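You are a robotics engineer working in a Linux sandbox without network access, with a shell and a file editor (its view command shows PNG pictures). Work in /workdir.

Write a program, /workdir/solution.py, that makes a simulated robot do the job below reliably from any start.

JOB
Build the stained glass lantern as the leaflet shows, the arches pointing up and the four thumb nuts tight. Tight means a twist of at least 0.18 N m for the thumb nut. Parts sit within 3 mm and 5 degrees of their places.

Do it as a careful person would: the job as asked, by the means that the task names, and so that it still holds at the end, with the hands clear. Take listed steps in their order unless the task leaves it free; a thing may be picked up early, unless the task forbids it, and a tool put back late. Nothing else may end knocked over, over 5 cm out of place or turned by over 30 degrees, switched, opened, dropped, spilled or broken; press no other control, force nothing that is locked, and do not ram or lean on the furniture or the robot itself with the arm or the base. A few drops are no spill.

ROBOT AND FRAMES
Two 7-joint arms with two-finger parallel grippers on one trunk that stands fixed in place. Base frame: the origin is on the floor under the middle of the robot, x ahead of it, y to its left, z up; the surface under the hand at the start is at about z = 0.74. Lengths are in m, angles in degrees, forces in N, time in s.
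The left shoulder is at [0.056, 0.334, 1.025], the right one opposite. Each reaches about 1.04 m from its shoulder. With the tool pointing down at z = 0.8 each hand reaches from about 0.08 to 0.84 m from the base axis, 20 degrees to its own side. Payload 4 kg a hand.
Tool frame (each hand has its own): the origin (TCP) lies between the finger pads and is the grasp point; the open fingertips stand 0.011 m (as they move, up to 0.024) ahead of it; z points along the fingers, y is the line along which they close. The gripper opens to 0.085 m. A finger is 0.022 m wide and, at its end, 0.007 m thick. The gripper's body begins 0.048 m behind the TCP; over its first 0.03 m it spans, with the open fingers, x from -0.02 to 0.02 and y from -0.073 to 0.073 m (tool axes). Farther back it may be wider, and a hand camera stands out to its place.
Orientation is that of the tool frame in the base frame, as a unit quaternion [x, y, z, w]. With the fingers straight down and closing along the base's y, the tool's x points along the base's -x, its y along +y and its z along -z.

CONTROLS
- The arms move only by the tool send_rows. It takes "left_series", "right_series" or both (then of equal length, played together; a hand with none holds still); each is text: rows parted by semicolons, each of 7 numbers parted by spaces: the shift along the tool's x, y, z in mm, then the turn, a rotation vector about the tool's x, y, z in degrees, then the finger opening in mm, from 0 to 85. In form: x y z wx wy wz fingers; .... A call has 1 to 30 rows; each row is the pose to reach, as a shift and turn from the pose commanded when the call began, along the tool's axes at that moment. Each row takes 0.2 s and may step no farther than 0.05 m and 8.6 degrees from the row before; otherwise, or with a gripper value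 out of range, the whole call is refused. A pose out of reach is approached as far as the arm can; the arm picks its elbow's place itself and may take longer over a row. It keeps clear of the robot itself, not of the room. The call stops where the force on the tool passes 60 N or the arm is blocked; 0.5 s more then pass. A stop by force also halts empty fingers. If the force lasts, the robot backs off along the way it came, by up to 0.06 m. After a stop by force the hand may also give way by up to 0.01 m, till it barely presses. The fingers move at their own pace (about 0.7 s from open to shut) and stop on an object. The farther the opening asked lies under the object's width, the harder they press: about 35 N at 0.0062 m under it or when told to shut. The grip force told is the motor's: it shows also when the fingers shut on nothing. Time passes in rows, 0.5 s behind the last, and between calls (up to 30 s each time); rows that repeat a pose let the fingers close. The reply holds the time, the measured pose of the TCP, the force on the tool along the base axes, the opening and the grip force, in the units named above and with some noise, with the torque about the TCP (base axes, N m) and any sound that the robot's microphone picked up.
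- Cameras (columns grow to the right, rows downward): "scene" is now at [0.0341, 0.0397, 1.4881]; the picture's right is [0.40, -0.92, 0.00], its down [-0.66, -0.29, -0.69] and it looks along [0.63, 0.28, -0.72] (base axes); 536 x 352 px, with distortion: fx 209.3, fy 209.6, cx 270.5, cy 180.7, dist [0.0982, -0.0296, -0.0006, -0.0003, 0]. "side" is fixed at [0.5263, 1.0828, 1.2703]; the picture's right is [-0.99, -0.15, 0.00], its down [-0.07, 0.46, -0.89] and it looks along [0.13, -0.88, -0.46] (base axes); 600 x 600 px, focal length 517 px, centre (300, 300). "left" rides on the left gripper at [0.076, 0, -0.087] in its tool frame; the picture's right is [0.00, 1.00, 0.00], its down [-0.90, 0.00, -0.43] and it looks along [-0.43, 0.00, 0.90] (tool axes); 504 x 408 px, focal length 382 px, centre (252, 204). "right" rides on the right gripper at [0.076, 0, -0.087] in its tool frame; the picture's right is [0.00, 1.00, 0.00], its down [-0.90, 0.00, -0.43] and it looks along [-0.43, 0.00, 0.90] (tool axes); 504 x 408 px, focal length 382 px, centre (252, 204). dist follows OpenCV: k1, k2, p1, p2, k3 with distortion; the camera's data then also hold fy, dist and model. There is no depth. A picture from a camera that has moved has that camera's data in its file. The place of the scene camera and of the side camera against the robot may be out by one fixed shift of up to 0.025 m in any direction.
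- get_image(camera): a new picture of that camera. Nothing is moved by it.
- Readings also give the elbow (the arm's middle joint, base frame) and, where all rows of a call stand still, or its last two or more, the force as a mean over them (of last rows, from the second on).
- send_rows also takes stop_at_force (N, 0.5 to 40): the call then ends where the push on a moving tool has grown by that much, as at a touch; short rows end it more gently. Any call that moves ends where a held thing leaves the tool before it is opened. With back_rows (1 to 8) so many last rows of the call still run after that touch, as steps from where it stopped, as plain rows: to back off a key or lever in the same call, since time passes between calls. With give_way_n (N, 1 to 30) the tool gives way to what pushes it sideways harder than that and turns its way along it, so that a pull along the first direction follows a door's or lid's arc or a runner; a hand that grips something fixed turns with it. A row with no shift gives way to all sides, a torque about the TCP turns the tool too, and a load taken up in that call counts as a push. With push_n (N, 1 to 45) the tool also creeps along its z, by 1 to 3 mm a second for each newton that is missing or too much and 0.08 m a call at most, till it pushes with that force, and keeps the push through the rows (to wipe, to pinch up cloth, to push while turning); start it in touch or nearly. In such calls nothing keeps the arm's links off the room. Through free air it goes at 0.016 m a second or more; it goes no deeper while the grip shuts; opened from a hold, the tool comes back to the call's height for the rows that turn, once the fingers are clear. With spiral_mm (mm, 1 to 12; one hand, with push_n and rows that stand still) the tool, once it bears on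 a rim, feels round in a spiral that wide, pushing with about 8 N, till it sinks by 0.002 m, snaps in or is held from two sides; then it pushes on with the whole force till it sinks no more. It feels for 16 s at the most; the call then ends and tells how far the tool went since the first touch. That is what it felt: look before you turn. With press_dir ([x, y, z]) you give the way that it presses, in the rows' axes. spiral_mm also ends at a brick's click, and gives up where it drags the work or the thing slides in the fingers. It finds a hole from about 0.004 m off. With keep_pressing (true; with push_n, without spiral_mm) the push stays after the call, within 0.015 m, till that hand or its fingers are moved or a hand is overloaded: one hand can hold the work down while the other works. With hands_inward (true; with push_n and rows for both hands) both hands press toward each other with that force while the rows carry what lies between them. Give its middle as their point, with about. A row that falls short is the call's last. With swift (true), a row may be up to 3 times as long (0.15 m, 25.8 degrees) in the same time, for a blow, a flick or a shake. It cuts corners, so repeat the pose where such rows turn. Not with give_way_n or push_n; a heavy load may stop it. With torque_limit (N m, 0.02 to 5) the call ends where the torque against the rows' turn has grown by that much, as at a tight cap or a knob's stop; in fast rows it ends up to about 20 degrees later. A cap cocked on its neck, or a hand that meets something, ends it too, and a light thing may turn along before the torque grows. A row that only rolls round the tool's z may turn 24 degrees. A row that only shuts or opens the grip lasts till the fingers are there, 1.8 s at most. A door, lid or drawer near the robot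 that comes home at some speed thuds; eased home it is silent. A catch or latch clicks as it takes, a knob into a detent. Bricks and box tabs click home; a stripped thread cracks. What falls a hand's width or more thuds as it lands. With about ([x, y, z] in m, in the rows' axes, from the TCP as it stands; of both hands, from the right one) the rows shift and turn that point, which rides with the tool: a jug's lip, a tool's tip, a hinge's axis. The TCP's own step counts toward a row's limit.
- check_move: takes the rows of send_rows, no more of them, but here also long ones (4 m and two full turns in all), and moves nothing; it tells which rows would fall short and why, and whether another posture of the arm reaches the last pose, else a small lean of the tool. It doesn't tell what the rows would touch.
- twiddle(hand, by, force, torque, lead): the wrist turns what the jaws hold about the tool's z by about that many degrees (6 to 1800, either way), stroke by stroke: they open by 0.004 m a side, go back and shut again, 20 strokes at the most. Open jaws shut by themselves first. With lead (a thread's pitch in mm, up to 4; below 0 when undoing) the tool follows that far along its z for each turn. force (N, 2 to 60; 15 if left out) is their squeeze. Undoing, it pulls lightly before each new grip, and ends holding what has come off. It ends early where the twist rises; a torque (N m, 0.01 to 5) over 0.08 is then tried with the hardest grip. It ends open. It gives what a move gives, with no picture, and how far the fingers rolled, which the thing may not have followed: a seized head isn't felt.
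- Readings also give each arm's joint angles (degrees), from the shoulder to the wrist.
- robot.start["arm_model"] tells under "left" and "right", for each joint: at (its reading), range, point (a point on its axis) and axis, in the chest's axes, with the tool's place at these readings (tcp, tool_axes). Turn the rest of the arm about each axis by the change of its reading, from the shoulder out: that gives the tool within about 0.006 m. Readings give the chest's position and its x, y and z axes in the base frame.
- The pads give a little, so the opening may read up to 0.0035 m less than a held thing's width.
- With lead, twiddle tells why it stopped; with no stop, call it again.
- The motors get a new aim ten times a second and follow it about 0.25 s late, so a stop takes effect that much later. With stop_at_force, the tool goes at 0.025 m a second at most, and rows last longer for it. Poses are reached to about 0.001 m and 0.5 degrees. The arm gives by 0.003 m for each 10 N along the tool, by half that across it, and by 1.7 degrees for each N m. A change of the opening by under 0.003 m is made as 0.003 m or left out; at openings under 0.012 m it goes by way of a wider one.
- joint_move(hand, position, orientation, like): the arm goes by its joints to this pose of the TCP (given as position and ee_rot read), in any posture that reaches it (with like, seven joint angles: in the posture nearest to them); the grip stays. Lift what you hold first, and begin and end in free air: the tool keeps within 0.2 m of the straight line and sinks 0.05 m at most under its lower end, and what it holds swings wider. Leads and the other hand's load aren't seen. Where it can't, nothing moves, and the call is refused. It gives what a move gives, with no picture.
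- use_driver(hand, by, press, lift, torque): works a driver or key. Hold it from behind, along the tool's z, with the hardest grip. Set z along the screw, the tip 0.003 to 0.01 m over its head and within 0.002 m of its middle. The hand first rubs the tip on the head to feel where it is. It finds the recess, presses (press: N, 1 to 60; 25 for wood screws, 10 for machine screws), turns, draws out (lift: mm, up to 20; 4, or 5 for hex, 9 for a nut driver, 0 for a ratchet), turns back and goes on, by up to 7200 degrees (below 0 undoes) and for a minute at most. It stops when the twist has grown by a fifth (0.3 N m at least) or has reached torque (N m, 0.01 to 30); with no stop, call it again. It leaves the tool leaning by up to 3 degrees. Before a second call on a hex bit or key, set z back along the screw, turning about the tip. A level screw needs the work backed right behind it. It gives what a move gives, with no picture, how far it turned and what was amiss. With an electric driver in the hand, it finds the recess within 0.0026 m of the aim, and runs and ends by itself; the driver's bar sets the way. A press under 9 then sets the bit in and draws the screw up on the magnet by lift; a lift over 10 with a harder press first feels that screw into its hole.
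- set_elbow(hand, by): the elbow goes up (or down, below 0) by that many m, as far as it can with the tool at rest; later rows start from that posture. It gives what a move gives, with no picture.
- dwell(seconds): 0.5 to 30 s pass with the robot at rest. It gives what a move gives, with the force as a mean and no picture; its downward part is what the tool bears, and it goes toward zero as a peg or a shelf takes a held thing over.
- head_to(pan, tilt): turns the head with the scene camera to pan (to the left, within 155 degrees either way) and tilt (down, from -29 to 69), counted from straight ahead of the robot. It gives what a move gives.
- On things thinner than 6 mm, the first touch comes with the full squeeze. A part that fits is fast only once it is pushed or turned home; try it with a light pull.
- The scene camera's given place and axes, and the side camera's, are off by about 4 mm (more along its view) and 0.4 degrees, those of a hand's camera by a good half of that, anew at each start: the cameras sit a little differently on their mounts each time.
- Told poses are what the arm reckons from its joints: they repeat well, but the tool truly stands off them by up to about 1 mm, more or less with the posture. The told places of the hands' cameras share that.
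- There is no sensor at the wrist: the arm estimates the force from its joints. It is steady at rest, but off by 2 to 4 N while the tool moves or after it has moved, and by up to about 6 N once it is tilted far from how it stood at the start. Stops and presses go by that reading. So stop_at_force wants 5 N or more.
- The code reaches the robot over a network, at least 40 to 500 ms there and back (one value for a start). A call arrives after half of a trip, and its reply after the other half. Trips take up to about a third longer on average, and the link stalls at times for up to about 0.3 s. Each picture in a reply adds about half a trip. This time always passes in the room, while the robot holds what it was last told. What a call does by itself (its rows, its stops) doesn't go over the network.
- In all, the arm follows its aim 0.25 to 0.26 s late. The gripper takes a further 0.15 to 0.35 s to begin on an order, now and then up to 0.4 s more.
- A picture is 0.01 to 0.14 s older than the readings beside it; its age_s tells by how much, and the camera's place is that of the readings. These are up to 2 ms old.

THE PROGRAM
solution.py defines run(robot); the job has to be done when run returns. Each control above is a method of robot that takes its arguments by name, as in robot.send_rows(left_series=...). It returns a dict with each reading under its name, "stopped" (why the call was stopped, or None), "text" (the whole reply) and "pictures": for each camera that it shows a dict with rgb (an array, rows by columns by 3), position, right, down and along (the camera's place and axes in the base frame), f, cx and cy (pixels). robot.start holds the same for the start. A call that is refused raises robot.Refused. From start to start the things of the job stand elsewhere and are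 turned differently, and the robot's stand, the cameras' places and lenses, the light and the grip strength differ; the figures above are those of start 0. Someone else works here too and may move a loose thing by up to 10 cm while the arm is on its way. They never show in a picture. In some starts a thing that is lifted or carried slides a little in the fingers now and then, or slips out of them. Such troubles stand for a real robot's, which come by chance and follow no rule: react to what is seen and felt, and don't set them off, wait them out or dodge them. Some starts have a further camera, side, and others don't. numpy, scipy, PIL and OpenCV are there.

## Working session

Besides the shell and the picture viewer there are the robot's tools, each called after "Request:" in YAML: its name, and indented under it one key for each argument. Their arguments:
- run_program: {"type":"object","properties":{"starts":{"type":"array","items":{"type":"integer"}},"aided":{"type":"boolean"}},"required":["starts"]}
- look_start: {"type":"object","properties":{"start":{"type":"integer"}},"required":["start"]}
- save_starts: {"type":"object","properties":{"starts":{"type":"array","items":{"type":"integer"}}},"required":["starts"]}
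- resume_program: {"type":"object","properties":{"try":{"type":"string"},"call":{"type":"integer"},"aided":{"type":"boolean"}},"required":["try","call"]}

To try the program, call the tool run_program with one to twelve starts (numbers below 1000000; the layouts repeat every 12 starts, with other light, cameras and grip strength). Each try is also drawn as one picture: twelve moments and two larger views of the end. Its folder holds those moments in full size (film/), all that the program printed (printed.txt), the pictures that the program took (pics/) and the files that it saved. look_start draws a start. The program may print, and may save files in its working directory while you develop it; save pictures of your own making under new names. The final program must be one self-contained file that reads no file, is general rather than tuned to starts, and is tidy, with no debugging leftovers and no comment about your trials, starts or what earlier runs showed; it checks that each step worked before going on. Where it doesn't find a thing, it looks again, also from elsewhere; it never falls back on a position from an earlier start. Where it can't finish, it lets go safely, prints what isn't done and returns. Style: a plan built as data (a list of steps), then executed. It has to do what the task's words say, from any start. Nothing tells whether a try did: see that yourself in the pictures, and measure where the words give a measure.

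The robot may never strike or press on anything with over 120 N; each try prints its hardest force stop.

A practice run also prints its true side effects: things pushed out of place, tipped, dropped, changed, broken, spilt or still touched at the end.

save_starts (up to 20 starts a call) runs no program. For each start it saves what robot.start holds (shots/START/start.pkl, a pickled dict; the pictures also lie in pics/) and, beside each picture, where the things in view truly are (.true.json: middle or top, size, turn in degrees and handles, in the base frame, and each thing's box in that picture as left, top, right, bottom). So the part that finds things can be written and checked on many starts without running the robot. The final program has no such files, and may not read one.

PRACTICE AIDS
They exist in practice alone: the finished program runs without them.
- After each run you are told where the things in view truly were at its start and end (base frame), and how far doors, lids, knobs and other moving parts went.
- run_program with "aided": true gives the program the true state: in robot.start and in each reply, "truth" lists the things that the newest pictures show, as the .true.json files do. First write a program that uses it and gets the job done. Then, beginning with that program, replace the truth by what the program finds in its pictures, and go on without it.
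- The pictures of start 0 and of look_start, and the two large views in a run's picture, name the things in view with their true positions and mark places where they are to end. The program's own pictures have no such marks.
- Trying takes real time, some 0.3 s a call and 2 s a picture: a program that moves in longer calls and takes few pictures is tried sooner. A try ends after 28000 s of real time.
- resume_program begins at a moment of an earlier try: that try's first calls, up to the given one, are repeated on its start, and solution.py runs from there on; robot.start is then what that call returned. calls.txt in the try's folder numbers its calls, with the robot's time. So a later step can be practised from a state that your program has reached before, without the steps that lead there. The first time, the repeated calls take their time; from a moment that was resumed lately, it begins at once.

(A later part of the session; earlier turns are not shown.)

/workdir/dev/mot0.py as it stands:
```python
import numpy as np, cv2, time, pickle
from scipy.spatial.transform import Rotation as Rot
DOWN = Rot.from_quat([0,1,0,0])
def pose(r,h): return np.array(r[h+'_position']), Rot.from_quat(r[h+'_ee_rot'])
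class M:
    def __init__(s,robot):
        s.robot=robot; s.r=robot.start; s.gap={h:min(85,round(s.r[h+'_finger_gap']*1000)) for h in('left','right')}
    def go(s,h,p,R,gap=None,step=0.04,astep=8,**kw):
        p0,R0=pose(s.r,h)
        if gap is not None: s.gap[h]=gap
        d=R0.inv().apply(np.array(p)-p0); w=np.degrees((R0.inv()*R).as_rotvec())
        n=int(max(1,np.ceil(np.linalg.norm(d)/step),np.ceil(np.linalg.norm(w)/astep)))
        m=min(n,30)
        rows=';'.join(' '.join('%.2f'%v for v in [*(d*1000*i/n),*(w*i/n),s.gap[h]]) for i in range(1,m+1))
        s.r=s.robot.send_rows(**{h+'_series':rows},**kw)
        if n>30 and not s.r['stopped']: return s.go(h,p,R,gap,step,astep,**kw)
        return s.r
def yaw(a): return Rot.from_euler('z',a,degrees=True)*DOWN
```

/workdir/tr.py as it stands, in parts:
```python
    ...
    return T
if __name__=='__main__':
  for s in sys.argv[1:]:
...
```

```bash
cd /workdir/runs/003_start7; ls . pics film; cat calls.txt; head -60 printed.txt
```

```text
.:
calls.txt
film
film.png
pics
printed.txt
solution.py

film:
00_0s.png
01_0s.png
02_0s.png
03_7s.png
04_7s.png
05_7s.png
06_7s.png
07_7s.png
08_7s.png
09_11s.png
10_11s.png
11_11s.png

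pics:
000_left.json
000_left.png
000_right.json
000_right.png
000_scene.json
000_scene.png
000_side.json
000_side.png
002_left.json
002_left.png
004_left.json
004_left.png
006_left.json
006_left.png
009_left.json
009_left.png
011_left.json
011_left.png
013_left.json
013_left.png
1 1.8 s send_rows
2 1.9 s get_image
3 3.3 s send_rows
4 3.4 s get_image
5 4.7 s send_rows
6 4.8 s get_image
7 7.1 s send_rows
8 7.2 s get_image
9 8.7 s send_rows
10 8.8 s get_image
11 10.4 s send_rows
12 10.5 s get_image
['Refused', '__class__', '__copy__', '__deepcopy__', '__delattr__', '__dict__', '__dir__', '__doc__', '__eq__', '__firstlineno__', '__format__', '__ge__', '__getattr__', '__getattribute__', '__getstate__', '__gt__', '__hash__', '__init__', '__init_subclass__', '__le__', '__lt__', '__module__', '__ne__', '__new__', '__reduce__', '__reduce_ex__', '__repr__', '__setattr__', '__sizeof__', '__static_attributes__', '__str__', '__subclasshook__', '__weakref__', '_answer', '_n', 'start']
time: 1.8
left_position: [0.6192, 0.3292, 1.0596]
left_ee_rot: [0.0, 0.955, -0.001, 0.297]
left_force: [2.3, -1.2, -1.5]
left_wrist_torque: [0.2, 0.18, -0.14]
left_finger_gap: 0.0852
left_gripper_force: 0.0
left_joint angles: [17.3, 12.9, 21.7, 100.4, -11.2, 33.3, -170.2]
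left_elbow: [0.1541, 0.307, 1.434]
right_position: [0.454, -0.0722, 1.0299]
right_ee_rot: [0.0, 1.0, 0.0, 0.0]
right_force: [-0.1, -0.2, 0.3]
right_wrist_torque: [0.03, -0.02, 0.01]
right_finger_gap: 0.0852
right_gripper_force: 0.1
right_joint angles: [22.3, 24.2, -16.6, 79.8, 6.9, 77.0, 141.0]
right_elbow: [0.2202, -0.271, 1.409]
left joints allow a turn about the tool's z of: [360.0, -50.0]
chest position: [0.0001, -0.0001, 1.0249]
chest axes: [[1.0, 0.0, 0.0], [0.0, 1.0, 0.0], [0.0, 0.0, 1.0]]
head pan, tilt: [14.3, 56.9]
dict_keys(['stopped', 'text', 'time', 'left_position', 'left_ee_rot', 'left_force', 'left_wrist_torque', 'left_finger_gap', 'left_gripper_force', 'left_joint angles', 'left_elbow', 'right_position', 'right_ee_rot', 'right_force', 'right_wrist_torque', 'right_finger_gap', 'right_gripper_force', 'right_joint angles', 'right_elbow', "left joints allow a turn about the tool's z of", 'chest position', 'chest axes', 'head pan, tilt', 'pictures']) dict_keys([])
taken
dict_keys(['stopped', 'text', 'taken', 'pictures'])
time: 3.3
left_position: [0.7208, 0.3306, 1.0015]
left_ee_rot: [0.001, 0.905, 0.001, 0.425]
left_force: [2.2, -0.8, -0.7]
left_wrist_torque: [0.12, 0.11, -0.18]
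left_finger_gap: 0.0852
left_gripper_force: 0.0
left_joint angles: [-1.4, 25.9, -1.6, 104.6, -30.2, -1.0, -149.1]
left_elbow: [0.2439, 0.34, 1.4032]
right_position: [0.4539, -0.0722, 1.03]
right_ee_rot: [0.0, 1.0, 0.001, 0.001]
right_force: [-0.4, 0.4, 0.7]
right_wrist_torque: [0.03, -0.12, 0.0]
right_finger_gap: 0.0852
right_gripper_force: 0.0
right_joint angles: [22.3, 24.1, -16.6, 79.8, 6.9, 76.9, 141.0]
right_elbow: [0.2198, -0.2709, 1.41]
left joints allow a turn about the tool's z of: [360.0, -80.0]
chest position: [0.0001, -0.0001, 1.0249]
chest axes: [[1.0, 0.0, 0.0], [0.0, 1.0, 0.0], [0.0, 0.0, 1.0]]
head pan, tilt: [14.3, 56.9]
time: 4.7
left_position: [0.8004, 0.4005, 0.9802]
left_ee_rot: [0.002, 0.905, 0.0, 0.425]
left_force: [1.6, -1.1, 0.7]
left_wrist_torque: [0.26, 0.09, -0.1]
left_finger_gap: 0.0852
left_gripper_force: 0.1
left_joint angles: [-13.0, 37.3, -7.8, 88.7, -27.9, 5.0, -144.0]
left_elbow: [0.3061, 0.3931, 1.36]
right_position: [0.4539, -0.0722, 1.03]
right_ee_rot: [0.0, 1.0, 0.0, 0.001]
right_force: [-1.4, 0.6, 0.3]
right_wrist_torque: [0.03, -0.3, -0.06]
right_finger_gap: 0.0852
```

```bash
cd /workdir; cat > dev/mont.py <<'E'
import cv2,numpy as np,sys
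def mont(files,cols,out,rot=False,scale=1.0,label=True):
    ims=[]
    for f in files:
        im=cv2.imread(f) if isinstance(f,str) else f
        if rot: im=im[::-1,::-1].copy()
        if scale!=1: im=cv2.resize(im,None,fx=scale,fy=scale,interpolation=cv2.INTER_CUBIC if scale>1 else cv2.INTER_AREA)
        if label and isinstance(f,str): cv2.putText(im,f.split('/')[-1][:-4],(3,14),0,0.5,(0,255,0),1)
        ims.append(im)
    H=max(i.shape[0] for i in ims);W=max(i.shape[1] for i in ims)
    ims=[cv2.copyMakeBorder(i,0,H-i.shape[0],0,W-i.shape[1],0) for i in ims]
    while len(ims)%cols: ims.append(np.zeros_like(ims[0]))
    cv2.imwrite(out,np.vstack([np.hstack(ims[r:r+cols]) for r in range(0,len(ims),cols)]))
if __name__=='__main__':
    import argparse
    a=argparse.ArgumentParser();a.add_argument('f',nargs='+');a.add_argument('-c',type=int,default=3);a.add_argument('-o',default='/workdir/v/m.png');a.add_argument('-r',action='store_true');a.add_argument('-s',type=float,default=1)
    a=a.parse_args();mont(a.f,a.c,a.o,a.r,a.s)
E
python3 dev/mont.py -r runs/003_start7/pics/0{02,04,06,09,11,13}_left.png
```

```text
(no output)
```

View /workdir/v/m.png

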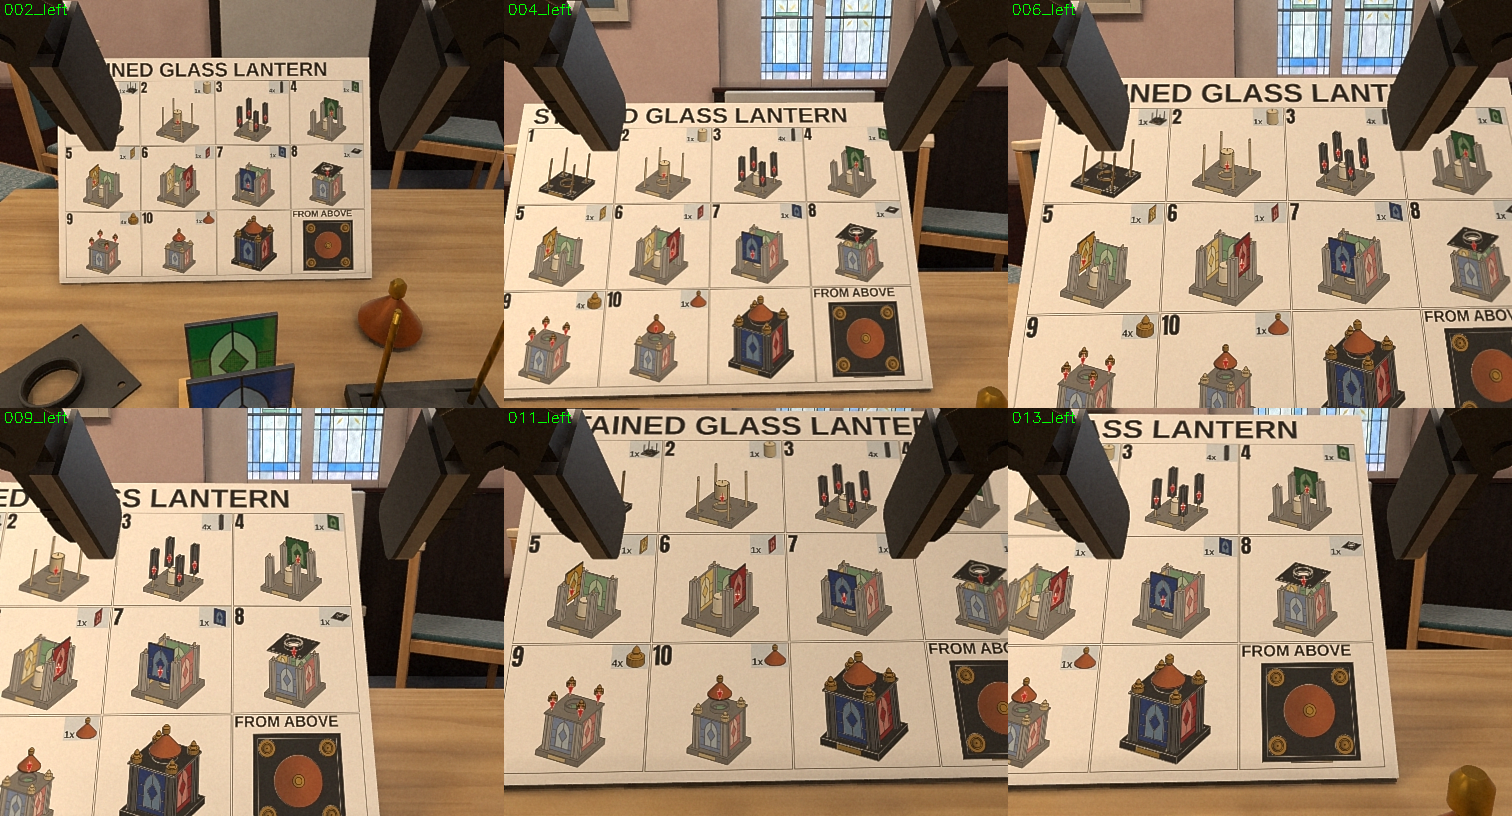

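```bash
cd /workdir; python3 dev/mont.py -r -s 3 -c 1 runs/003_start7/pics/011_left.png; cat dev/mot0.py > solution.py; cat >> solution.py <<'E'
def run(robot):
    m=M(robot)
    R=Rot.from_euler('y',-40,degrees=True)*DOWN
    p=robot.start['left_position']
    r=m.go('left',[0.55,0.28,1.06],R)
    robot.get_image(camera='left')
    r=m.go('left',[0.68,0.28,1.02],Rot.from_euler('y',-47,degrees=True)*DOWN)
    robot.get_image(camera='left')
E
```

```text
(no output)
```

View /workdir/v/m.png

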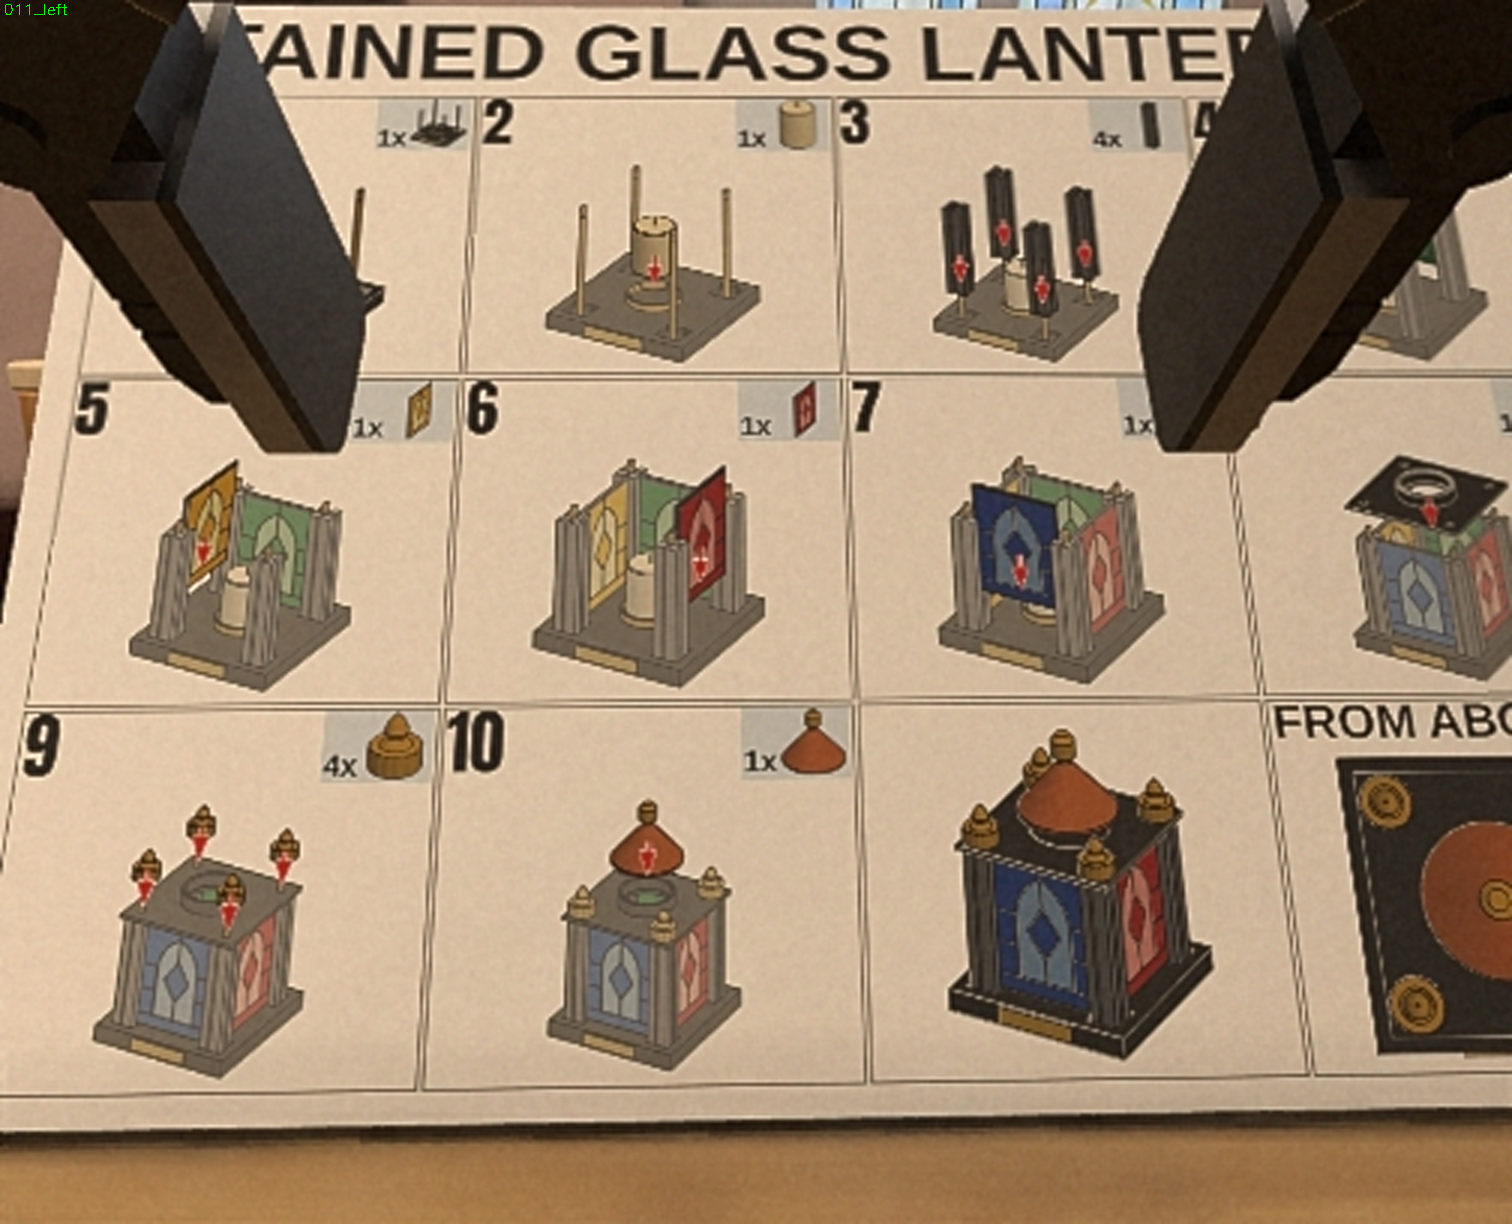

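Request:
run_program:
  starts: [0,1,2,3,4,5,6,19,8,9,10,11]

```text
start 0: the program ran to its end; ended at 4 s after 4 calls; force stops 0; side effects: none; picture: runs/004_start0/film.png
truly, at the start (base frame, m): lantern base middle [0.647, 0.197, 0.807], turned -2.0 degrees; corner post middle [0.44, 0.192, 0.801], turned -74.0 degrees; corner post middle [0.458, 0.128, 0.801], turned -74.0 degrees; corner post middle [0.504, 0.21, 0.801], turned -74.0 degrees; corner post middle [0.522, 0.146, 0.801], turned -74.0 degrees; candle middle [0.838, 0.111, 0.765], turned -135.0 degrees; blue pane middle [0.739, 0.372, 0.798], turned -89.0 degrees; red pane middle [0.635, 0.37, 0.798], turned -89.0 degrees; green pane middle [0.791, 0.372, 0.798], turned -89.0 degrees; yellow pane middle [0.687, 0.371, 0.798], turned -89.0 degrees; crown plate middle [0.516, 0.487, 0.749], turned 42.0 degrees; lantern roof middle [0.43, -0.003, 0.775], turned 76.0 degrees; thumb nut middle [0.617, -0.135, 0.754], turned -166.0 degrees; thumb nut middle [0.692, -0.001, 0.754], turned -74.0 degrees; thumb nut middle [0.565, -0.113, 0.754], turned 105.0 degrees; thumb nut middle [0.567, -0.192, 0.754], turned -144.0 degrees
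truly, at the end (base frame, m): lantern base middle [0.647, 0.197, 0.807], turned -2.0 degrees; corner post middle [0.44, 0.192, 0.801], turned -74.0 degrees; corner post middle [0.458, 0.128, 0.801], turned -74.0 degrees; corner post middle [0.504, 0.21, 0.801], turned -74.0 degrees; corner post middle [0.522, 0.146, 0.801], turned -74.0 degrees; candle middle [0.838, 0.111, 0.765], turned -135.0 degrees; blue pane middle [0.739, 0.372, 0.798], turned -89.0 degrees; red pane middle [0.635, 0.37, 0.798], turned -89.0 degrees; green pane middle [0.791, 0.372, 0.798], turned -89.0 degrees; yellow pane middle [0.687, 0.371, 0.798], turned -89.0 degrees; crown plate middle [0.516, 0.487, 0.749], turned 42.0 degrees; lantern roof middle [0.43, -0.003, 0.775], turned 76.0 degrees; thumb nut middle [0.617, -0.135, 0.754], turned -166.0 degrees; thumb nut middle [0.692, -0.001, 0.754], turned -74.0 degrees; thumb nut middle [0.565, -0.113, 0.754], turned 105.0 degrees; thumb nut middle [0.567, -0.192, 0.754], turned -144.0 degrees

start 1: the program ran to its end; ended at 5 s after 4 calls; force stops 0; side effects: none; picture: runs/004_start1/film.png
truly, at the start (base frame, m): lantern base middle [0.558, 0.102, 0.807], turned -53.0 degrees; corner post middle [0.519, -0.073, 0.801], turned -84.0 degrees; corner post middle [0.526, -0.139, 0.801], turned -84.0 degrees; corner post middle [0.585, -0.066, 0.801], turned -84.0 degrees; corner post middle [0.591, -0.132, 0.801], turned -84.0 degrees; candle middle [0.883, -0.064, 0.765], turned -90.0 degrees; blue pane middle [0.662, 0.268, 0.798], turned -91.0 degrees; red pane middle [0.558, 0.269, 0.798], turned -91.0 degrees; green pane middle [0.714, 0.267, 0.798], turned -91.0 degrees; yellow pane middle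 [0.61, 0.268, 0.798], turned -91.0 degrees; crown plate middle [0.586, 0.454, 0.749], turned -65.0 degrees; lantern roof middle [0.601, -0.238, 0.775], turned 71.0 degrees; thumb nut middle [0.702, -0.075, 0.754], turned -20.0 degrees; thumb nut middle [0.707, -0.248, 0.754], turned -116.0 degrees; thumb nut middle [0.698, 0.145, 0.754], turned -106.0 degrees; thumb nut middle [0.821, -0.09, 0.754], turned -29.0 degrees
truly, at the end (base frame, m): lantern base middle [0.558, 0.102, 0.807], turned -53.0 degrees; corner post middle [0.519, -0.073, 0.801], turned -84.0 degrees; corner post middle [0.526, -0.139, 0.801], turned -84.0 degrees; corner post middle [0.585, -0.066, 0.801], turned -84.0 degrees; corner post middle [0.591, -0.132, 0.801], turned -84.0 degrees; candle middle [0.883, -0.064, 0.765], turned -90.0 degrees; blue pane middle [0.662, 0.268, 0.798], turned -91.0 degrees; red pane middle [0.558, 0.269, 0.798], turned -91.0 degrees; green pane middle [0.714, 0.267, 0.798], turned -91.0 degrees; yellow pane middle [0.61, 0.268, 0.798], turned -91.0 degrees; crown plate middle [0.586, 0.454, 0.749], turned -65.0 degrees; lantern roof middle [0.601, -0.238, 0.775], turned 71.0 degrees; thumb nut middle [0.702, -0.075, 0.754], turned -20.0 degrees; thumb nut middle [0.707, -0.248, 0.754], turned -116.0 degrees; thumb nut middle [0.698, 0.145, 0.754], turned -106.0 degrees; thumb nut middle [0.821, -0.09, 0.754], turned -29.0 degrees

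start 2: the program ran to its end; ended at 4 s after 4 calls; force stops 0; side effects: none; picture: runs/004_start2/film.png
truly, at the start (base frame, m): lantern base middle [0.602, 0.212, 0.807], turned 10.0 degrees; corner post middle [0.54, 0.058, 0.801], turned -73.0 degrees; corner post middle [0.559, -0.005, 0.801], turned -73.0 degrees; corner post middle [0.603, 0.077, 0.801], turned -73.0 degrees; corner post middle [0.622, 0.014, 0.801], turned -73.0 degrees; candle middle [0.763, -0.012, 0.765], turned -76.0 degrees; blue pane middle [0.653, 0.367, 0.798], turned -91.0 degrees; red pane middle [0.55, 0.369, 0.798], turned -91.0 degrees; green pane middle [0.705, 0.366, 0.798], turned -91.0 degrees; yellow pane middle [0.601, 0.368, 0.798], turned -91.0 degrees; crown plate middle [0.611, 0.505, 0.749], turned 171.0 degrees; lantern roof middle [0.752, 0.189, 0.775], turned -179.0 degrees; thumb nut middle [0.742, 0.086, 0.754], turned 73.0 degrees; thumb nut middle [0.871, -0.04, 0.754], turned 23.0 degrees; thumb nut middle [0.488, 0.314, 0.754], turned -11.0 degrees; thumb nut middle [0.532, -0.181, 0.754], turned 180.0 degrees
truly, at the end (base frame, m): lantern base middle [0.602, 0.212, 0.807], turned 10.0 degrees; corner post middle [0.54, 0.058, 0.801], turned -73.0 degrees; corner post middle [0.559, -0.005, 0.801], turned -73.0 degrees; corner post middle [0.603, 0.077, 0.801], turned -73.0 degrees; corner post middle [0.622, 0.014, 0.801], turned -73.0 degrees; candle middle [0.763, -0.012, 0.765], turned -76.0 degrees; blue pane middle [0.653, 0.367, 0.798], turned -91.0 degrees; red pane middle [0.55, 0.369, 0.798], turned -91.0 degrees; green pane middle [0.705, 0.366, 0.798], turned -91.0 degrees; yellow pane middle [0.601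, 0.368, 0.798], turned -91.0 degrees; crown plate middle [0.611, 0.505, 0.749], turned 171.0 degrees; lantern roof middle [0.752, 0.189, 0.775], turned -179.0 degrees; thumb nut middle [0.742, 0.086, 0.754], turned 73.0 degrees; thumb nut middle [0.871, -0.04, 0.754], turned 23.0 degrees; thumb nut middle [0.488, 0.314, 0.754], turned -11.0 degrees; thumb nut middle [0.532, -0.181, 0.754], turned 180.0 degrees

start 3: the program ran to its end; ended at 4 s after 4 calls; force stops 0; side effects: none; picture: runs/004_start3/film.png
truly, at the start (base frame, m): lantern base middle [0.601, 0.153, 0.807], turned -147.0 degrees; corner post middle [0.561, 0.001, 0.801], turned -104.0 degrees; corner post middle [0.545, -0.064, 0.801], turned -104.0 degrees; corner post middle [0.625, -0.015, 0.801], turned -104.0 degrees; corner post middle [0.609, -0.079, 0.801], turned -104.0 degrees; candle middle [0.914, -0.114, 0.765], turned -38.0 degrees; blue pane middle [0.703, 0.315, 0.798], turned -90.0 degrees; red pane middle [0.599, 0.315, 0.798], turned -90.0 degrees; green pane middle [0.755, 0.315, 0.798], turned -90.0 degrees; yellow pane middle [0.651, 0.315, 0.798], turned -90.0 degrees; crown plate middle [0.545, 0.504, 0.749], turned -20.0 degrees; lantern roof middle [0.805, 0.134, 0.775], turned -171.0 degrees; thumb nut middle [0.671, -0.16, 0.754], turned -98.0 degrees; thumb nut middle [0.763, -0.001, 0.754], turned 145.0 degrees; thumb nut middle [0.724, -0.21, 0.754], turned 94.0 degrees; thumb nut middle [0.596, -0.269, 0.754], turned 161.0 degrees
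truly, at the end (base frame, m): lantern base middle [0.601, 0.153, 0.807], turned -147.0 degrees; corner post middle [0.561, 0.001, 0.801], turned -104.0 degrees; corner post middle [0.545, -0.064, 0.801], turned -104.0 degrees; corner post middle [0.625, -0.015, 0.801], turned -104.0 degrees; corner post middle [0.609, -0.079, 0.801], turned -104.0 degrees; candle middle [0.914, -0.114, 0.765], turned -38.0 degrees; blue pane middle [0.703, 0.315, 0.798], turned -90.0 degrees; red pane middle [0.599, 0.315, 0.798], turned -90.0 degrees; green pane middle [0.755, 0.315, 0.798], turned -90.0 degrees; yellow pane middle [0.651, 0.315, 0.798], turned -90.0 degrees; crown plate middle [0.545, 0.504, 0.749], turned -20.0 degrees; lantern roof middle [0.805, 0.134, 0.775], turned -171.0 degrees; thumb nut middle [0.671, -0.16, 0.754], turned -98.0 degrees; thumb nut middle [0.763, -0.001, 0.754], turned 145.0 degrees; thumb nut middle [0.724, -0.21, 0.754], turned 94.0 degrees; thumb nut middle [0.596, -0.269, 0.754], turned 161.0 degrees

start 4: the program ran to its end; ended at 4 s after 4 calls; force stops 0; side effects: none; picture: runs/004_start4/film.png
truly, at the start (base frame, m): lantern base middle [0.512, 0.059, 0.807], turned -77.0 degrees; corner post middle [0.636, -0.045, 0.801], turned -91.0 degrees; corner post middle [0.635, -0.111, 0.801], turned -91.0 degrees; corner post middle [0.702, -0.046, 0.801], turned -91.0 degrees; corner post middle [0.701, -0.112, 0.801], turned -91.0 degrees; candle middle [0.528, -0.124, 0.765], turned -164.0 degrees; blue pane middle [0.622, 0.251, 0.798], turned -68.0 degrees; red pane middle [0.526, 0.212, 0.798], turned -68.0 degrees; green pane middle [0.67, 0.271, 0.798], turned -68.0 degrees; yellow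 pane middle [0.574, 0.232, 0.798], turned -68.0 degrees; crown plate middle [0.794, 0.312, 0.749], turned -82.0 degrees; lantern roof middle [0.804, -0.034, 0.775], turned 109.0 degrees; thumb nut middle [0.493, -0.236, 0.754], turned 108.0 degrees; thumb nut middle [0.665, -0.179, 0.754], turned 149.0 degrees; thumb nut middle [0.63, 0.125, 0.754], turned -108.0 degrees; thumb nut middle [0.593, -0.29, 0.754], turned -15.0 degrees
truly, at the end (base frame, m): lantern base middle [0.512, 0.059, 0.807], turned -77.0 degrees; corner post middle [0.636, -0.045, 0.801], turned -91.0 degrees; corner post middle [0.635, -0.111, 0.801], turned -91.0 degrees; corner post middle [0.702, -0.046, 0.801], turned -91.0 degrees; corner post middle [0.701, -0.112, 0.801], turned -91.0 degrees; candle middle [0.528, -0.124, 0.765], turned -164.0 degrees; blue pane middle [0.622, 0.251, 0.798], turned -68.0 degrees; red pane middle [0.526, 0.212, 0.798], turned -68.0 degrees; green pane middle [0.67, 0.271, 0.798], turned -68.0 degrees; yellow pane middle [0.574, 0.232, 0.798], turned -68.0 degrees; crown plate middle [0.794, 0.312, 0.749], turned -82.0 degrees; lantern roof middle [0.804, -0.034, 0.775], turned 109.0 degrees; thumb nut middle [0.493, -0.236, 0.754], turned 108.0 degrees; thumb nut middle [0.665, -0.179, 0.754], turned 149.0 degrees; thumb nut middle [0.63, 0.125, 0.754], turned -108.0 degrees; thumb nut middle [0.593, -0.29, 0.754], turned -15.0 degrees

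start 5: the program ran to its end; ended at 4 s after 4 calls; force stops 0; side effects: none; picture: runs/004_start5/film.png
truly, at the start (base frame, m): lantern base middle [0.728, 0.154, 0.807], turned 5.0 degrees; corner post middle [0.636, 0.019, 0.801], turned -81.0 degrees; corner post middle [0.646, -0.046, 0.801], turned -81.0 degrees; corner post middle [0.701, 0.029, 0.801], turned -81.0 degrees; corner post middle [0.711, -0.036, 0.801], turned -81.0 degrees; candle middle [0.561, 0.084, 0.765], turned 58.0 degrees; blue pane middle [0.718, 0.317, 0.798], turned -97.0 degrees; red pane middle [0.615, 0.329, 0.798], turned -97.0 degrees; green pane middle [0.77, 0.311, 0.798], turned -97.0 degrees; yellow pane middle [0.666, 0.323, 0.798], turned -97.0 degrees; crown plate middle [0.806, 0.481, 0.749], turned -107.0 degrees; lantern roof middle [0.881, -0.035, 0.775], turned -163.0 degrees; thumb nut middle [0.444, -0.052, 0.754], turned 3.0 degrees; thumb nut middle [0.377, -0.051, 0.754], turned -56.0 degrees; thumb nut middle [0.525, -0.144, 0.754], turned 66.0 degrees; thumb nut middle [0.453, 0.063, 0.754], turned -128.0 degrees
truly, at the end (base frame, m): lantern base middle [0.728, 0.154, 0.807], turned 5.0 degrees; corner post middle [0.636, 0.019, 0.801], turned -81.0 degrees; corner post middle [0.646, -0.046, 0.801], turned -81.0 degrees; corner post middle [0.701, 0.029, 0.801], turned -81.0 degrees; corner post middle [0.711, -0.036, 0.801], turned -81.0 degrees; candle middle [0.561, 0.084, 0.765], turned 58.0 degrees; blue pane middle [0.718, 0.317, 0.798], turned -97.0 degrees; red pane middle [0.615, 0.329, 0.798], turned -97.0 degrees; green pane middle [0.77, 0.311, 0.798], turned -97.0 degrees; yellow pane middle [0.666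, 0.323, 0.798], turned -97.0 degrees; crown plate middle [0.806, 0.481, 0.749], turned -107.0 degrees; lantern roof middle [0.881, -0.035, 0.775], turned -163.0 degrees; thumb nut middle [0.444, -0.052, 0.754], turned 3.0 degrees; thumb nut middle [0.377, -0.051, 0.754], turned -56.0 degrees; thumb nut middle [0.525, -0.144, 0.754], turned 66.0 degrees; thumb nut middle [0.453, 0.063, 0.754], turned -128.0 degrees

start 6: the program ran to its end; ended at 5 s after 4 calls; force stops 0; side effects: none; picture: runs/004_start6/film.png
truly, at the start (base frame, m): lantern base middle [0.658, 0.055, 0.807], turned 175.0 degrees; corner post middle [0.604, -0.07, 0.801], turned -92.0 degrees; corner post middle [0.602, -0.136, 0.801], turned -92.0 degrees; corner post middle [0.67, -0.072, 0.801], turned -92.0 degrees; corner post middle [0.668, -0.138, 0.801], turned -92.0 degrees; candle middle [0.812, -0.047, 0.765], turned -27.0 degrees; blue pane middle [0.664, 0.232, 0.798], turned -87.0 degrees; red pane middle [0.56, 0.227, 0.798], turned -87.0 degrees; green pane middle [0.716, 0.234, 0.798], turned -87.0 degrees; yellow pane middle [0.612, 0.229, 0.798], turned -87.0 degrees; crown plate middle [0.847, 0.398, 0.749], turned 179.0 degrees; lantern roof middle [0.859, -0.144, 0.775], turned 167.0 degrees; thumb nut middle [0.74, -0.221, 0.754], turned -23.0 degrees; thumb nut middle [0.51, -0.134, 0.754], turned 98.0 degrees; thumb nut middle [0.993, -0.201, 0.754], turned -20.0 degrees; thumb nut middle [0.759, -0.145, 0.754], turned 60.0 degrees
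truly, at the end (base frame, m): lantern base middle [0.658, 0.055, 0.807], turned 175.0 degrees; corner post middle [0.604, -0.07, 0.801], turned -92.0 degrees; corner post middle [0.602, -0.136, 0.801], turned -92.0 degrees; corner post middle [0.67, -0.072, 0.801], turned -92.0 degrees; corner post middle [0.668, -0.138, 0.801], turned -92.0 degrees; candle middle [0.812, -0.047, 0.765], turned -27.0 degrees; blue pane middle [0.664, 0.232, 0.798], turned -87.0 degrees; red pane middle [0.56, 0.227, 0.798], turned -87.0 degrees; green pane middle [0.716, 0.234, 0.798], turned -87.0 degrees; yellow pane middle [0.612, 0.229, 0.798], turned -87.0 degrees; crown plate middle [0.847, 0.398, 0.749], turned 179.0 degrees; lantern roof middle [0.859, -0.144, 0.775], turned 167.0 degrees; thumb nut middle [0.74, -0.221, 0.754], turned -23.0 degrees; thumb nut middle [0.51, -0.134, 0.754], turned 98.0 degrees; thumb nut middle [0.993, -0.201, 0.754], turned -20.0 degrees; thumb nut middle [0.759, -0.145, 0.754], turned 60.0 degrees

start 19: the program ran to its end; ended at 6 s after 4 calls; force stops 0; side effects: none; picture: runs/004_start19/film.png
truly, at the start (base frame, m): lantern base middle [0.675, 0.168, 0.807], turned -87.0 degrees; corner post middle [0.621, 0.025, 0.801], turned -107.0 degrees; corner post middle [0.602, -0.038, 0.801], turned -107.0 degrees; corner post middle [0.684, 0.006, 0.801], turned -107.0 degrees; corner post middle [0.665, -0.057, 0.801], turned -107.0 degrees; candle middle [0.774, -0.032, 0.765], turned 148.0 degrees; blue pane middle [0.683, 0.336, 0.798], turned -80.0 degrees; red pane middle [0.581, 0.318, 0.798], turned -80.0 degrees; green pane middle [0.734, 0.345, 0.798], turned -80.0 degrees; yellow pane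 middle [0.632, 0.327, 0.798], turned -80.0 degrees; crown plate middle [0.743, 0.524, 0.749], turned -131.0 degrees; lantern roof middle [0.826, 0.168, 0.775], turned -18.0 degrees; thumb nut middle [0.544, 0.214, 0.754], turned 13.0 degrees; thumb nut middle [0.572, -0.121, 0.754], turned -103.0 degrees; thumb nut middle [0.537, -0.059, 0.754], turned -64.0 degrees; thumb nut middle [0.457, 0.092, 0.754], turned -146.0 degrees
truly, at the end (base frame, m): lantern base middle [0.675, 0.168, 0.807], turned -87.0 degrees; corner post middle [0.621, 0.025, 0.801], turned -107.0 degrees; corner post middle [0.602, -0.038, 0.801], turned -107.0 degrees; corner post middle [0.684, 0.006, 0.801], turned -107.0 degrees; corner post middle [0.665, -0.057, 0.801], turned -107.0 degrees; candle middle [0.774, -0.032, 0.765], turned 148.0 degrees; blue pane middle [0.683, 0.336, 0.798], turned -80.0 degrees; red pane middle [0.581, 0.318, 0.798], turned -80.0 degrees; green pane middle [0.734, 0.345, 0.798], turned -80.0 degrees; yellow pane middle [0.632, 0.327, 0.798], turned -80.0 degrees; crown plate middle [0.743, 0.524, 0.749], turned -131.0 degrees; lantern roof middle [0.826, 0.168, 0.775], turned -18.0 degrees; thumb nut middle [0.544, 0.214, 0.754], turned 13.0 degrees; thumb nut middle [0.572, -0.121, 0.754], turned -103.0 degrees; thumb nut middle [0.537, -0.059, 0.754], turned -64.0 degrees; thumb nut middle [0.457, 0.092, 0.754], turned -146.0 degrees

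start 8: the program ran to its end; ended at 4 s after 4 calls; force stops 0; side effects: none; picture: runs/004_start8/film.png
truly, at the start (base frame, m): lantern base middle [0.652, 0.002, 0.807], turned 164.0 degrees; corner post middle [0.613, -0.126, 0.801], turned -88.0 degrees; corner post middle [0.615, -0.192, 0.801], turned -88.0 degrees; corner post middle [0.679, -0.124, 0.801], turned -88.0 degrees; corner post middle [0.68, -0.19, 0.801], turned -88.0 degrees; candle middle [0.745, -0.14, 0.765], turned 20.0 degrees; blue pane middle [0.718, 0.158, 0.798], turned -88.0 degrees; red pane middle [0.614, 0.154, 0.798], turned -88.0 degrees; green pane middle [0.77, 0.16, 0.798], turned -88.0 degrees; yellow pane middle [0.666, 0.156, 0.798], turned -88.0 degrees; crown plate middle [0.74, 0.341, 0.749], turned -86.0 degrees; lantern roof middle [0.719, -0.341, 0.775], turned -172.0 degrees; thumb nut middle [0.489, 0.075, 0.754], turned -96.0 degrees; thumb nut middle [0.434, -0.228, 0.754], turned -64.0 degrees; thumb nut middle [0.905, -0.303, 0.754], turned 98.0 degrees; thumb nut middle [0.51, -0.187, 0.754], turned 126.0 degrees
truly, at the end (base frame, m): lantern base middle [0.652, 0.002, 0.807], turned 164.0 degrees; corner post middle [0.613, -0.126, 0.801], turned -88.0 degrees; corner post middle [0.615, -0.192, 0.801], turned -88.0 degrees; corner post middle [0.679, -0.124, 0.801], turned -88.0 degrees; corner post middle [0.68, -0.19, 0.801], turned -88.0 degrees; candle middle [0.745, -0.14, 0.765], turned 20.0 degrees; blue pane middle [0.718, 0.158, 0.798], turned -88.0 degrees; red pane middle [0.614, 0.154, 0.798], turned -88.0 degrees; green pane middle [0.77, 0.16, 0.798], turned -88.0 degrees; yellow pane middle [0.666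, 0.156, 0.798], turned -88.0 degrees; crown plate middle [0.74, 0.341, 0.749], turned -86.0 degrees; lantern roof middle [0.719, -0.341, 0.775], turned -172.0 degrees; thumb nut middle [0.489, 0.075, 0.754], turned -96.0 degrees; thumb nut middle [0.434, -0.228, 0.754], turned -64.0 degrees; thumb nut middle [0.905, -0.303, 0.754], turned 98.0 degrees; thumb nut middle [0.51, -0.187, 0.754], turned 126.0 degrees

start 9: the program ran to its end; ended at 4 s after 4 calls; force stops 0; side effects: none; picture: runs/004_start9/film.png
truly, at the start (base frame, m): lantern base middle [0.596, 0.057, 0.807], turned -89.0 degrees; corner post middle [0.441, -0.079, 0.801], turned -94.0 degrees; corner post middle [0.437, -0.145, 0.801], turned -94.0 degrees; corner post middle [0.507, -0.084, 0.801], turned -94.0 degrees; corner post middle [0.502, -0.149, 0.801], turned -94.0 degrees; candle middle [0.727, -0.162, 0.765], turned 49.0 degrees; blue pane middle [0.702, 0.219, 0.798], turned -92.0 degrees; red pane middle [0.598, 0.223, 0.798], turned -92.0 degrees; green pane middle [0.754, 0.217, 0.798], turned -92.0 degrees; yellow pane middle [0.65, 0.221, 0.798], turned -92.0 degrees; crown plate middle [0.424, 0.259, 0.749], turned -114.0 degrees; lantern roof middle [0.678, -0.287, 0.775], turned -49.0 degrees; thumb nut middle [0.81, -0.088, 0.754], turned 167.0 degrees; thumb nut middle [0.487, -0.22, 0.754], turned -119.0 degrees; thumb nut middle [0.669, -0.068, 0.754], turned 134.0 degrees; thumb nut middle [0.649, -0.13, 0.754], turned -122.0 degrees
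truly, at the end (base frame, m): lantern base middle [0.596, 0.057, 0.807], turned -89.0 degrees; corner post middle [0.441, -0.079, 0.801], turned -94.0 degrees; corner post middle [0.437, -0.145, 0.801], turned -94.0 degrees; corner post middle [0.507, -0.084, 0.801], turned -94.0 degrees; corner post middle [0.502, -0.149, 0.801], turned -94.0 degrees; candle middle [0.727, -0.162, 0.765], turned 49.0 degrees; blue pane middle [0.702, 0.219, 0.798], turned -92.0 degrees; red pane middle [0.598, 0.223, 0.798], turned -92.0 degrees; green pane middle [0.754, 0.217, 0.798], turned -92.0 degrees; yellow pane middle [0.65, 0.221, 0.798], turned -92.0 degrees; crown plate middle [0.424, 0.259, 0.749], turned -114.0 degrees; lantern roof middle [0.678, -0.287, 0.775], turned -49.0 degrees; thumb nut middle [0.81, -0.088, 0.754], turned 167.0 degrees; thumb nut middle [0.487, -0.22, 0.754], turned -119.0 degrees; thumb nut middle [0.669, -0.068, 0.754], turned 134.0 degrees; thumb nut middle [0.649, -0.13, 0.754], turned -122.0 degrees

start 10: the program ran to its end; ended at 4 s after 4 calls; force stops 0; side effects: none; picture: runs/004_start10/film.png
truly, at the start (base frame, m): lantern base middle [0.548, 0.075, 0.807], turned 93.0 degrees; corner post middle [0.516, -0.066, 0.801], turned -111.0 degrees; corner post middle [0.492, -0.128, 0.801], turned -111.0 degrees; corner post middle [0.577, -0.09, 0.801], turned -111.0 degrees; corner post middle [0.553, -0.152, 0.801], turned -111.0 degrees; candle middle [0.705, -0.071, 0.765], turned 178.0 degrees; blue pane middle [0.653, 0.215, 0.798], turned -90.0 degrees; red pane middle [0.549, 0.215, 0.798], turned -90.0 degrees; green pane middle [0.705, 0.215, 0.798], turned -90.0 degrees; yellow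 pane middle [0.601, 0.215, 0.798], turned -90.0 degrees; crown plate middle [0.546, 0.413, 0.749], turned -156.0 degrees; lantern roof middle [0.821, 0.011, 0.775], turned -64.0 degrees; thumb nut middle [0.708, -0.244, 0.754], turned -61.0 degrees; thumb nut middle [0.58, -0.292, 0.754], turned 143.0 degrees; thumb nut middle [0.882, -0.123, 0.754], turned 153.0 degrees; thumb nut middle [0.694, 0.027, 0.754], turned 66.0 degrees
truly, at the end (base frame, m): lantern base middle [0.548, 0.075, 0.807], turned 93.0 degrees; corner post middle [0.516, -0.066, 0.801], turned -111.0 degrees; corner post middle [0.492, -0.128, 0.801], turned -111.0 degrees; corner post middle [0.577, -0.09, 0.801], turned -111.0 degrees; corner post middle [0.553, -0.152, 0.801], turned -111.0 degrees; candle middle [0.705, -0.071, 0.765], turned 178.0 degrees; blue pane middle [0.653, 0.215, 0.798], turned -90.0 degrees; red pane middle [0.549, 0.215, 0.798], turned -90.0 degrees; green pane middle [0.705, 0.215, 0.798], turned -90.0 degrees; yellow pane middle [0.601, 0.215, 0.798], turned -90.0 degrees; crown plate middle [0.546, 0.413, 0.749], turned -156.0 degrees; lantern roof middle [0.821, 0.011, 0.775], turned -64.0 degrees; thumb nut middle [0.708, -0.244, 0.754], turned -61.0 degrees; thumb nut middle [0.58, -0.292, 0.754], turned 143.0 degrees; thumb nut middle [0.882, -0.123, 0.754], turned 153.0 degrees; thumb nut middle [0.694, 0.027, 0.754], turned 66.0 degrees

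start 11: the program ran to its end; ended at 4 s after 4 calls; force stops 0; side effects: none; picture: runs/004_start11/film.png
truly, at the start (base frame, m): lantern base middle [0.652, 0.144, 0.807], turned -75.0 degrees; corner post middle [0.564, -0.017, 0.801], turned -94.0 degrees; corner post middle [0.56, -0.082, 0.801], turned -94.0 degrees; corner post middle [0.63, -0.021, 0.801], turned -94.0 degrees; corner post middle [0.626, -0.087, 0.801], turned -94.0 degrees; candle middle [0.526, -0.164, 0.765], turned -106.0 degrees; blue pane middle [0.666, 0.325, 0.798], turned -86.0 degrees; red pane middle [0.562, 0.317, 0.798], turned -86.0 degrees; green pane middle [0.717, 0.328, 0.798], turned -86.0 degrees; yellow pane middle [0.614, 0.321, 0.798], turned -86.0 degrees; crown plate middle [0.503, 0.483, 0.749], turned -3.0 degrees; lantern roof middle [0.805, 0.019, 0.775], turned 160.0 degrees; thumb nut middle [0.905, -0.057, 0.754], turned 24.0 degrees; thumb nut middle [0.498, 0.1, 0.754], turned 31.0 degrees; thumb nut middle [0.659, -0.151, 0.754], turned 108.0 degrees; thumb nut middle [0.741, -0.148, 0.754], turned 15.0 degrees
truly, at the end (base frame, m): lantern base middle [0.652, 0.144, 0.807], turned -75.0 degrees; corner post middle [0.564, -0.017, 0.801], turned -94.0 degrees; corner post middle [0.56, -0.082, 0.801], turned -94.0 degrees; corner post middle [0.63, -0.021, 0.801], turned -94.0 degrees; corner post middle [0.626, -0.087, 0.801], turned -94.0 degrees; candle middle [0.526, -0.164, 0.765], turned -106.0 degrees; blue pane middle [0.666, 0.325, 0.798], turned -86.0 degrees; red pane middle [0.562, 0.317, 0.798], turned -86.0 degrees; green pane middle [0.717, 0.328, 0.798], turned -86.0 degrees; yellow pane middle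 [0.614, 0.321, 0.798], turned -86.0 degrees; crown plate middle [0.503, 0.483, 0.749], turned -3.0 degrees; lantern roof middle [0.805, 0.019, 0.775], turned 160.0 degrees; thumb nut middle [0.905, -0.057, 0.754], turned 24.0 degrees; thumb nut middle [0.498, 0.1, 0.754], turned 31.0 degrees; thumb nut middle [0.659, -0.151, 0.754], turned 108.0 degrees; thumb nut middle [0.741, -0.148, 0.754], turned 15.0 degrees
```

```bash
cd /workdir; python3 dev/mont.py -r -c 4 $(for i in 0 1 2 3 4 5 6 19 8 9 10 11; do ls runs/004_start$i/pics/*left.png | tail -1; done)
```

```text
(no output)
```

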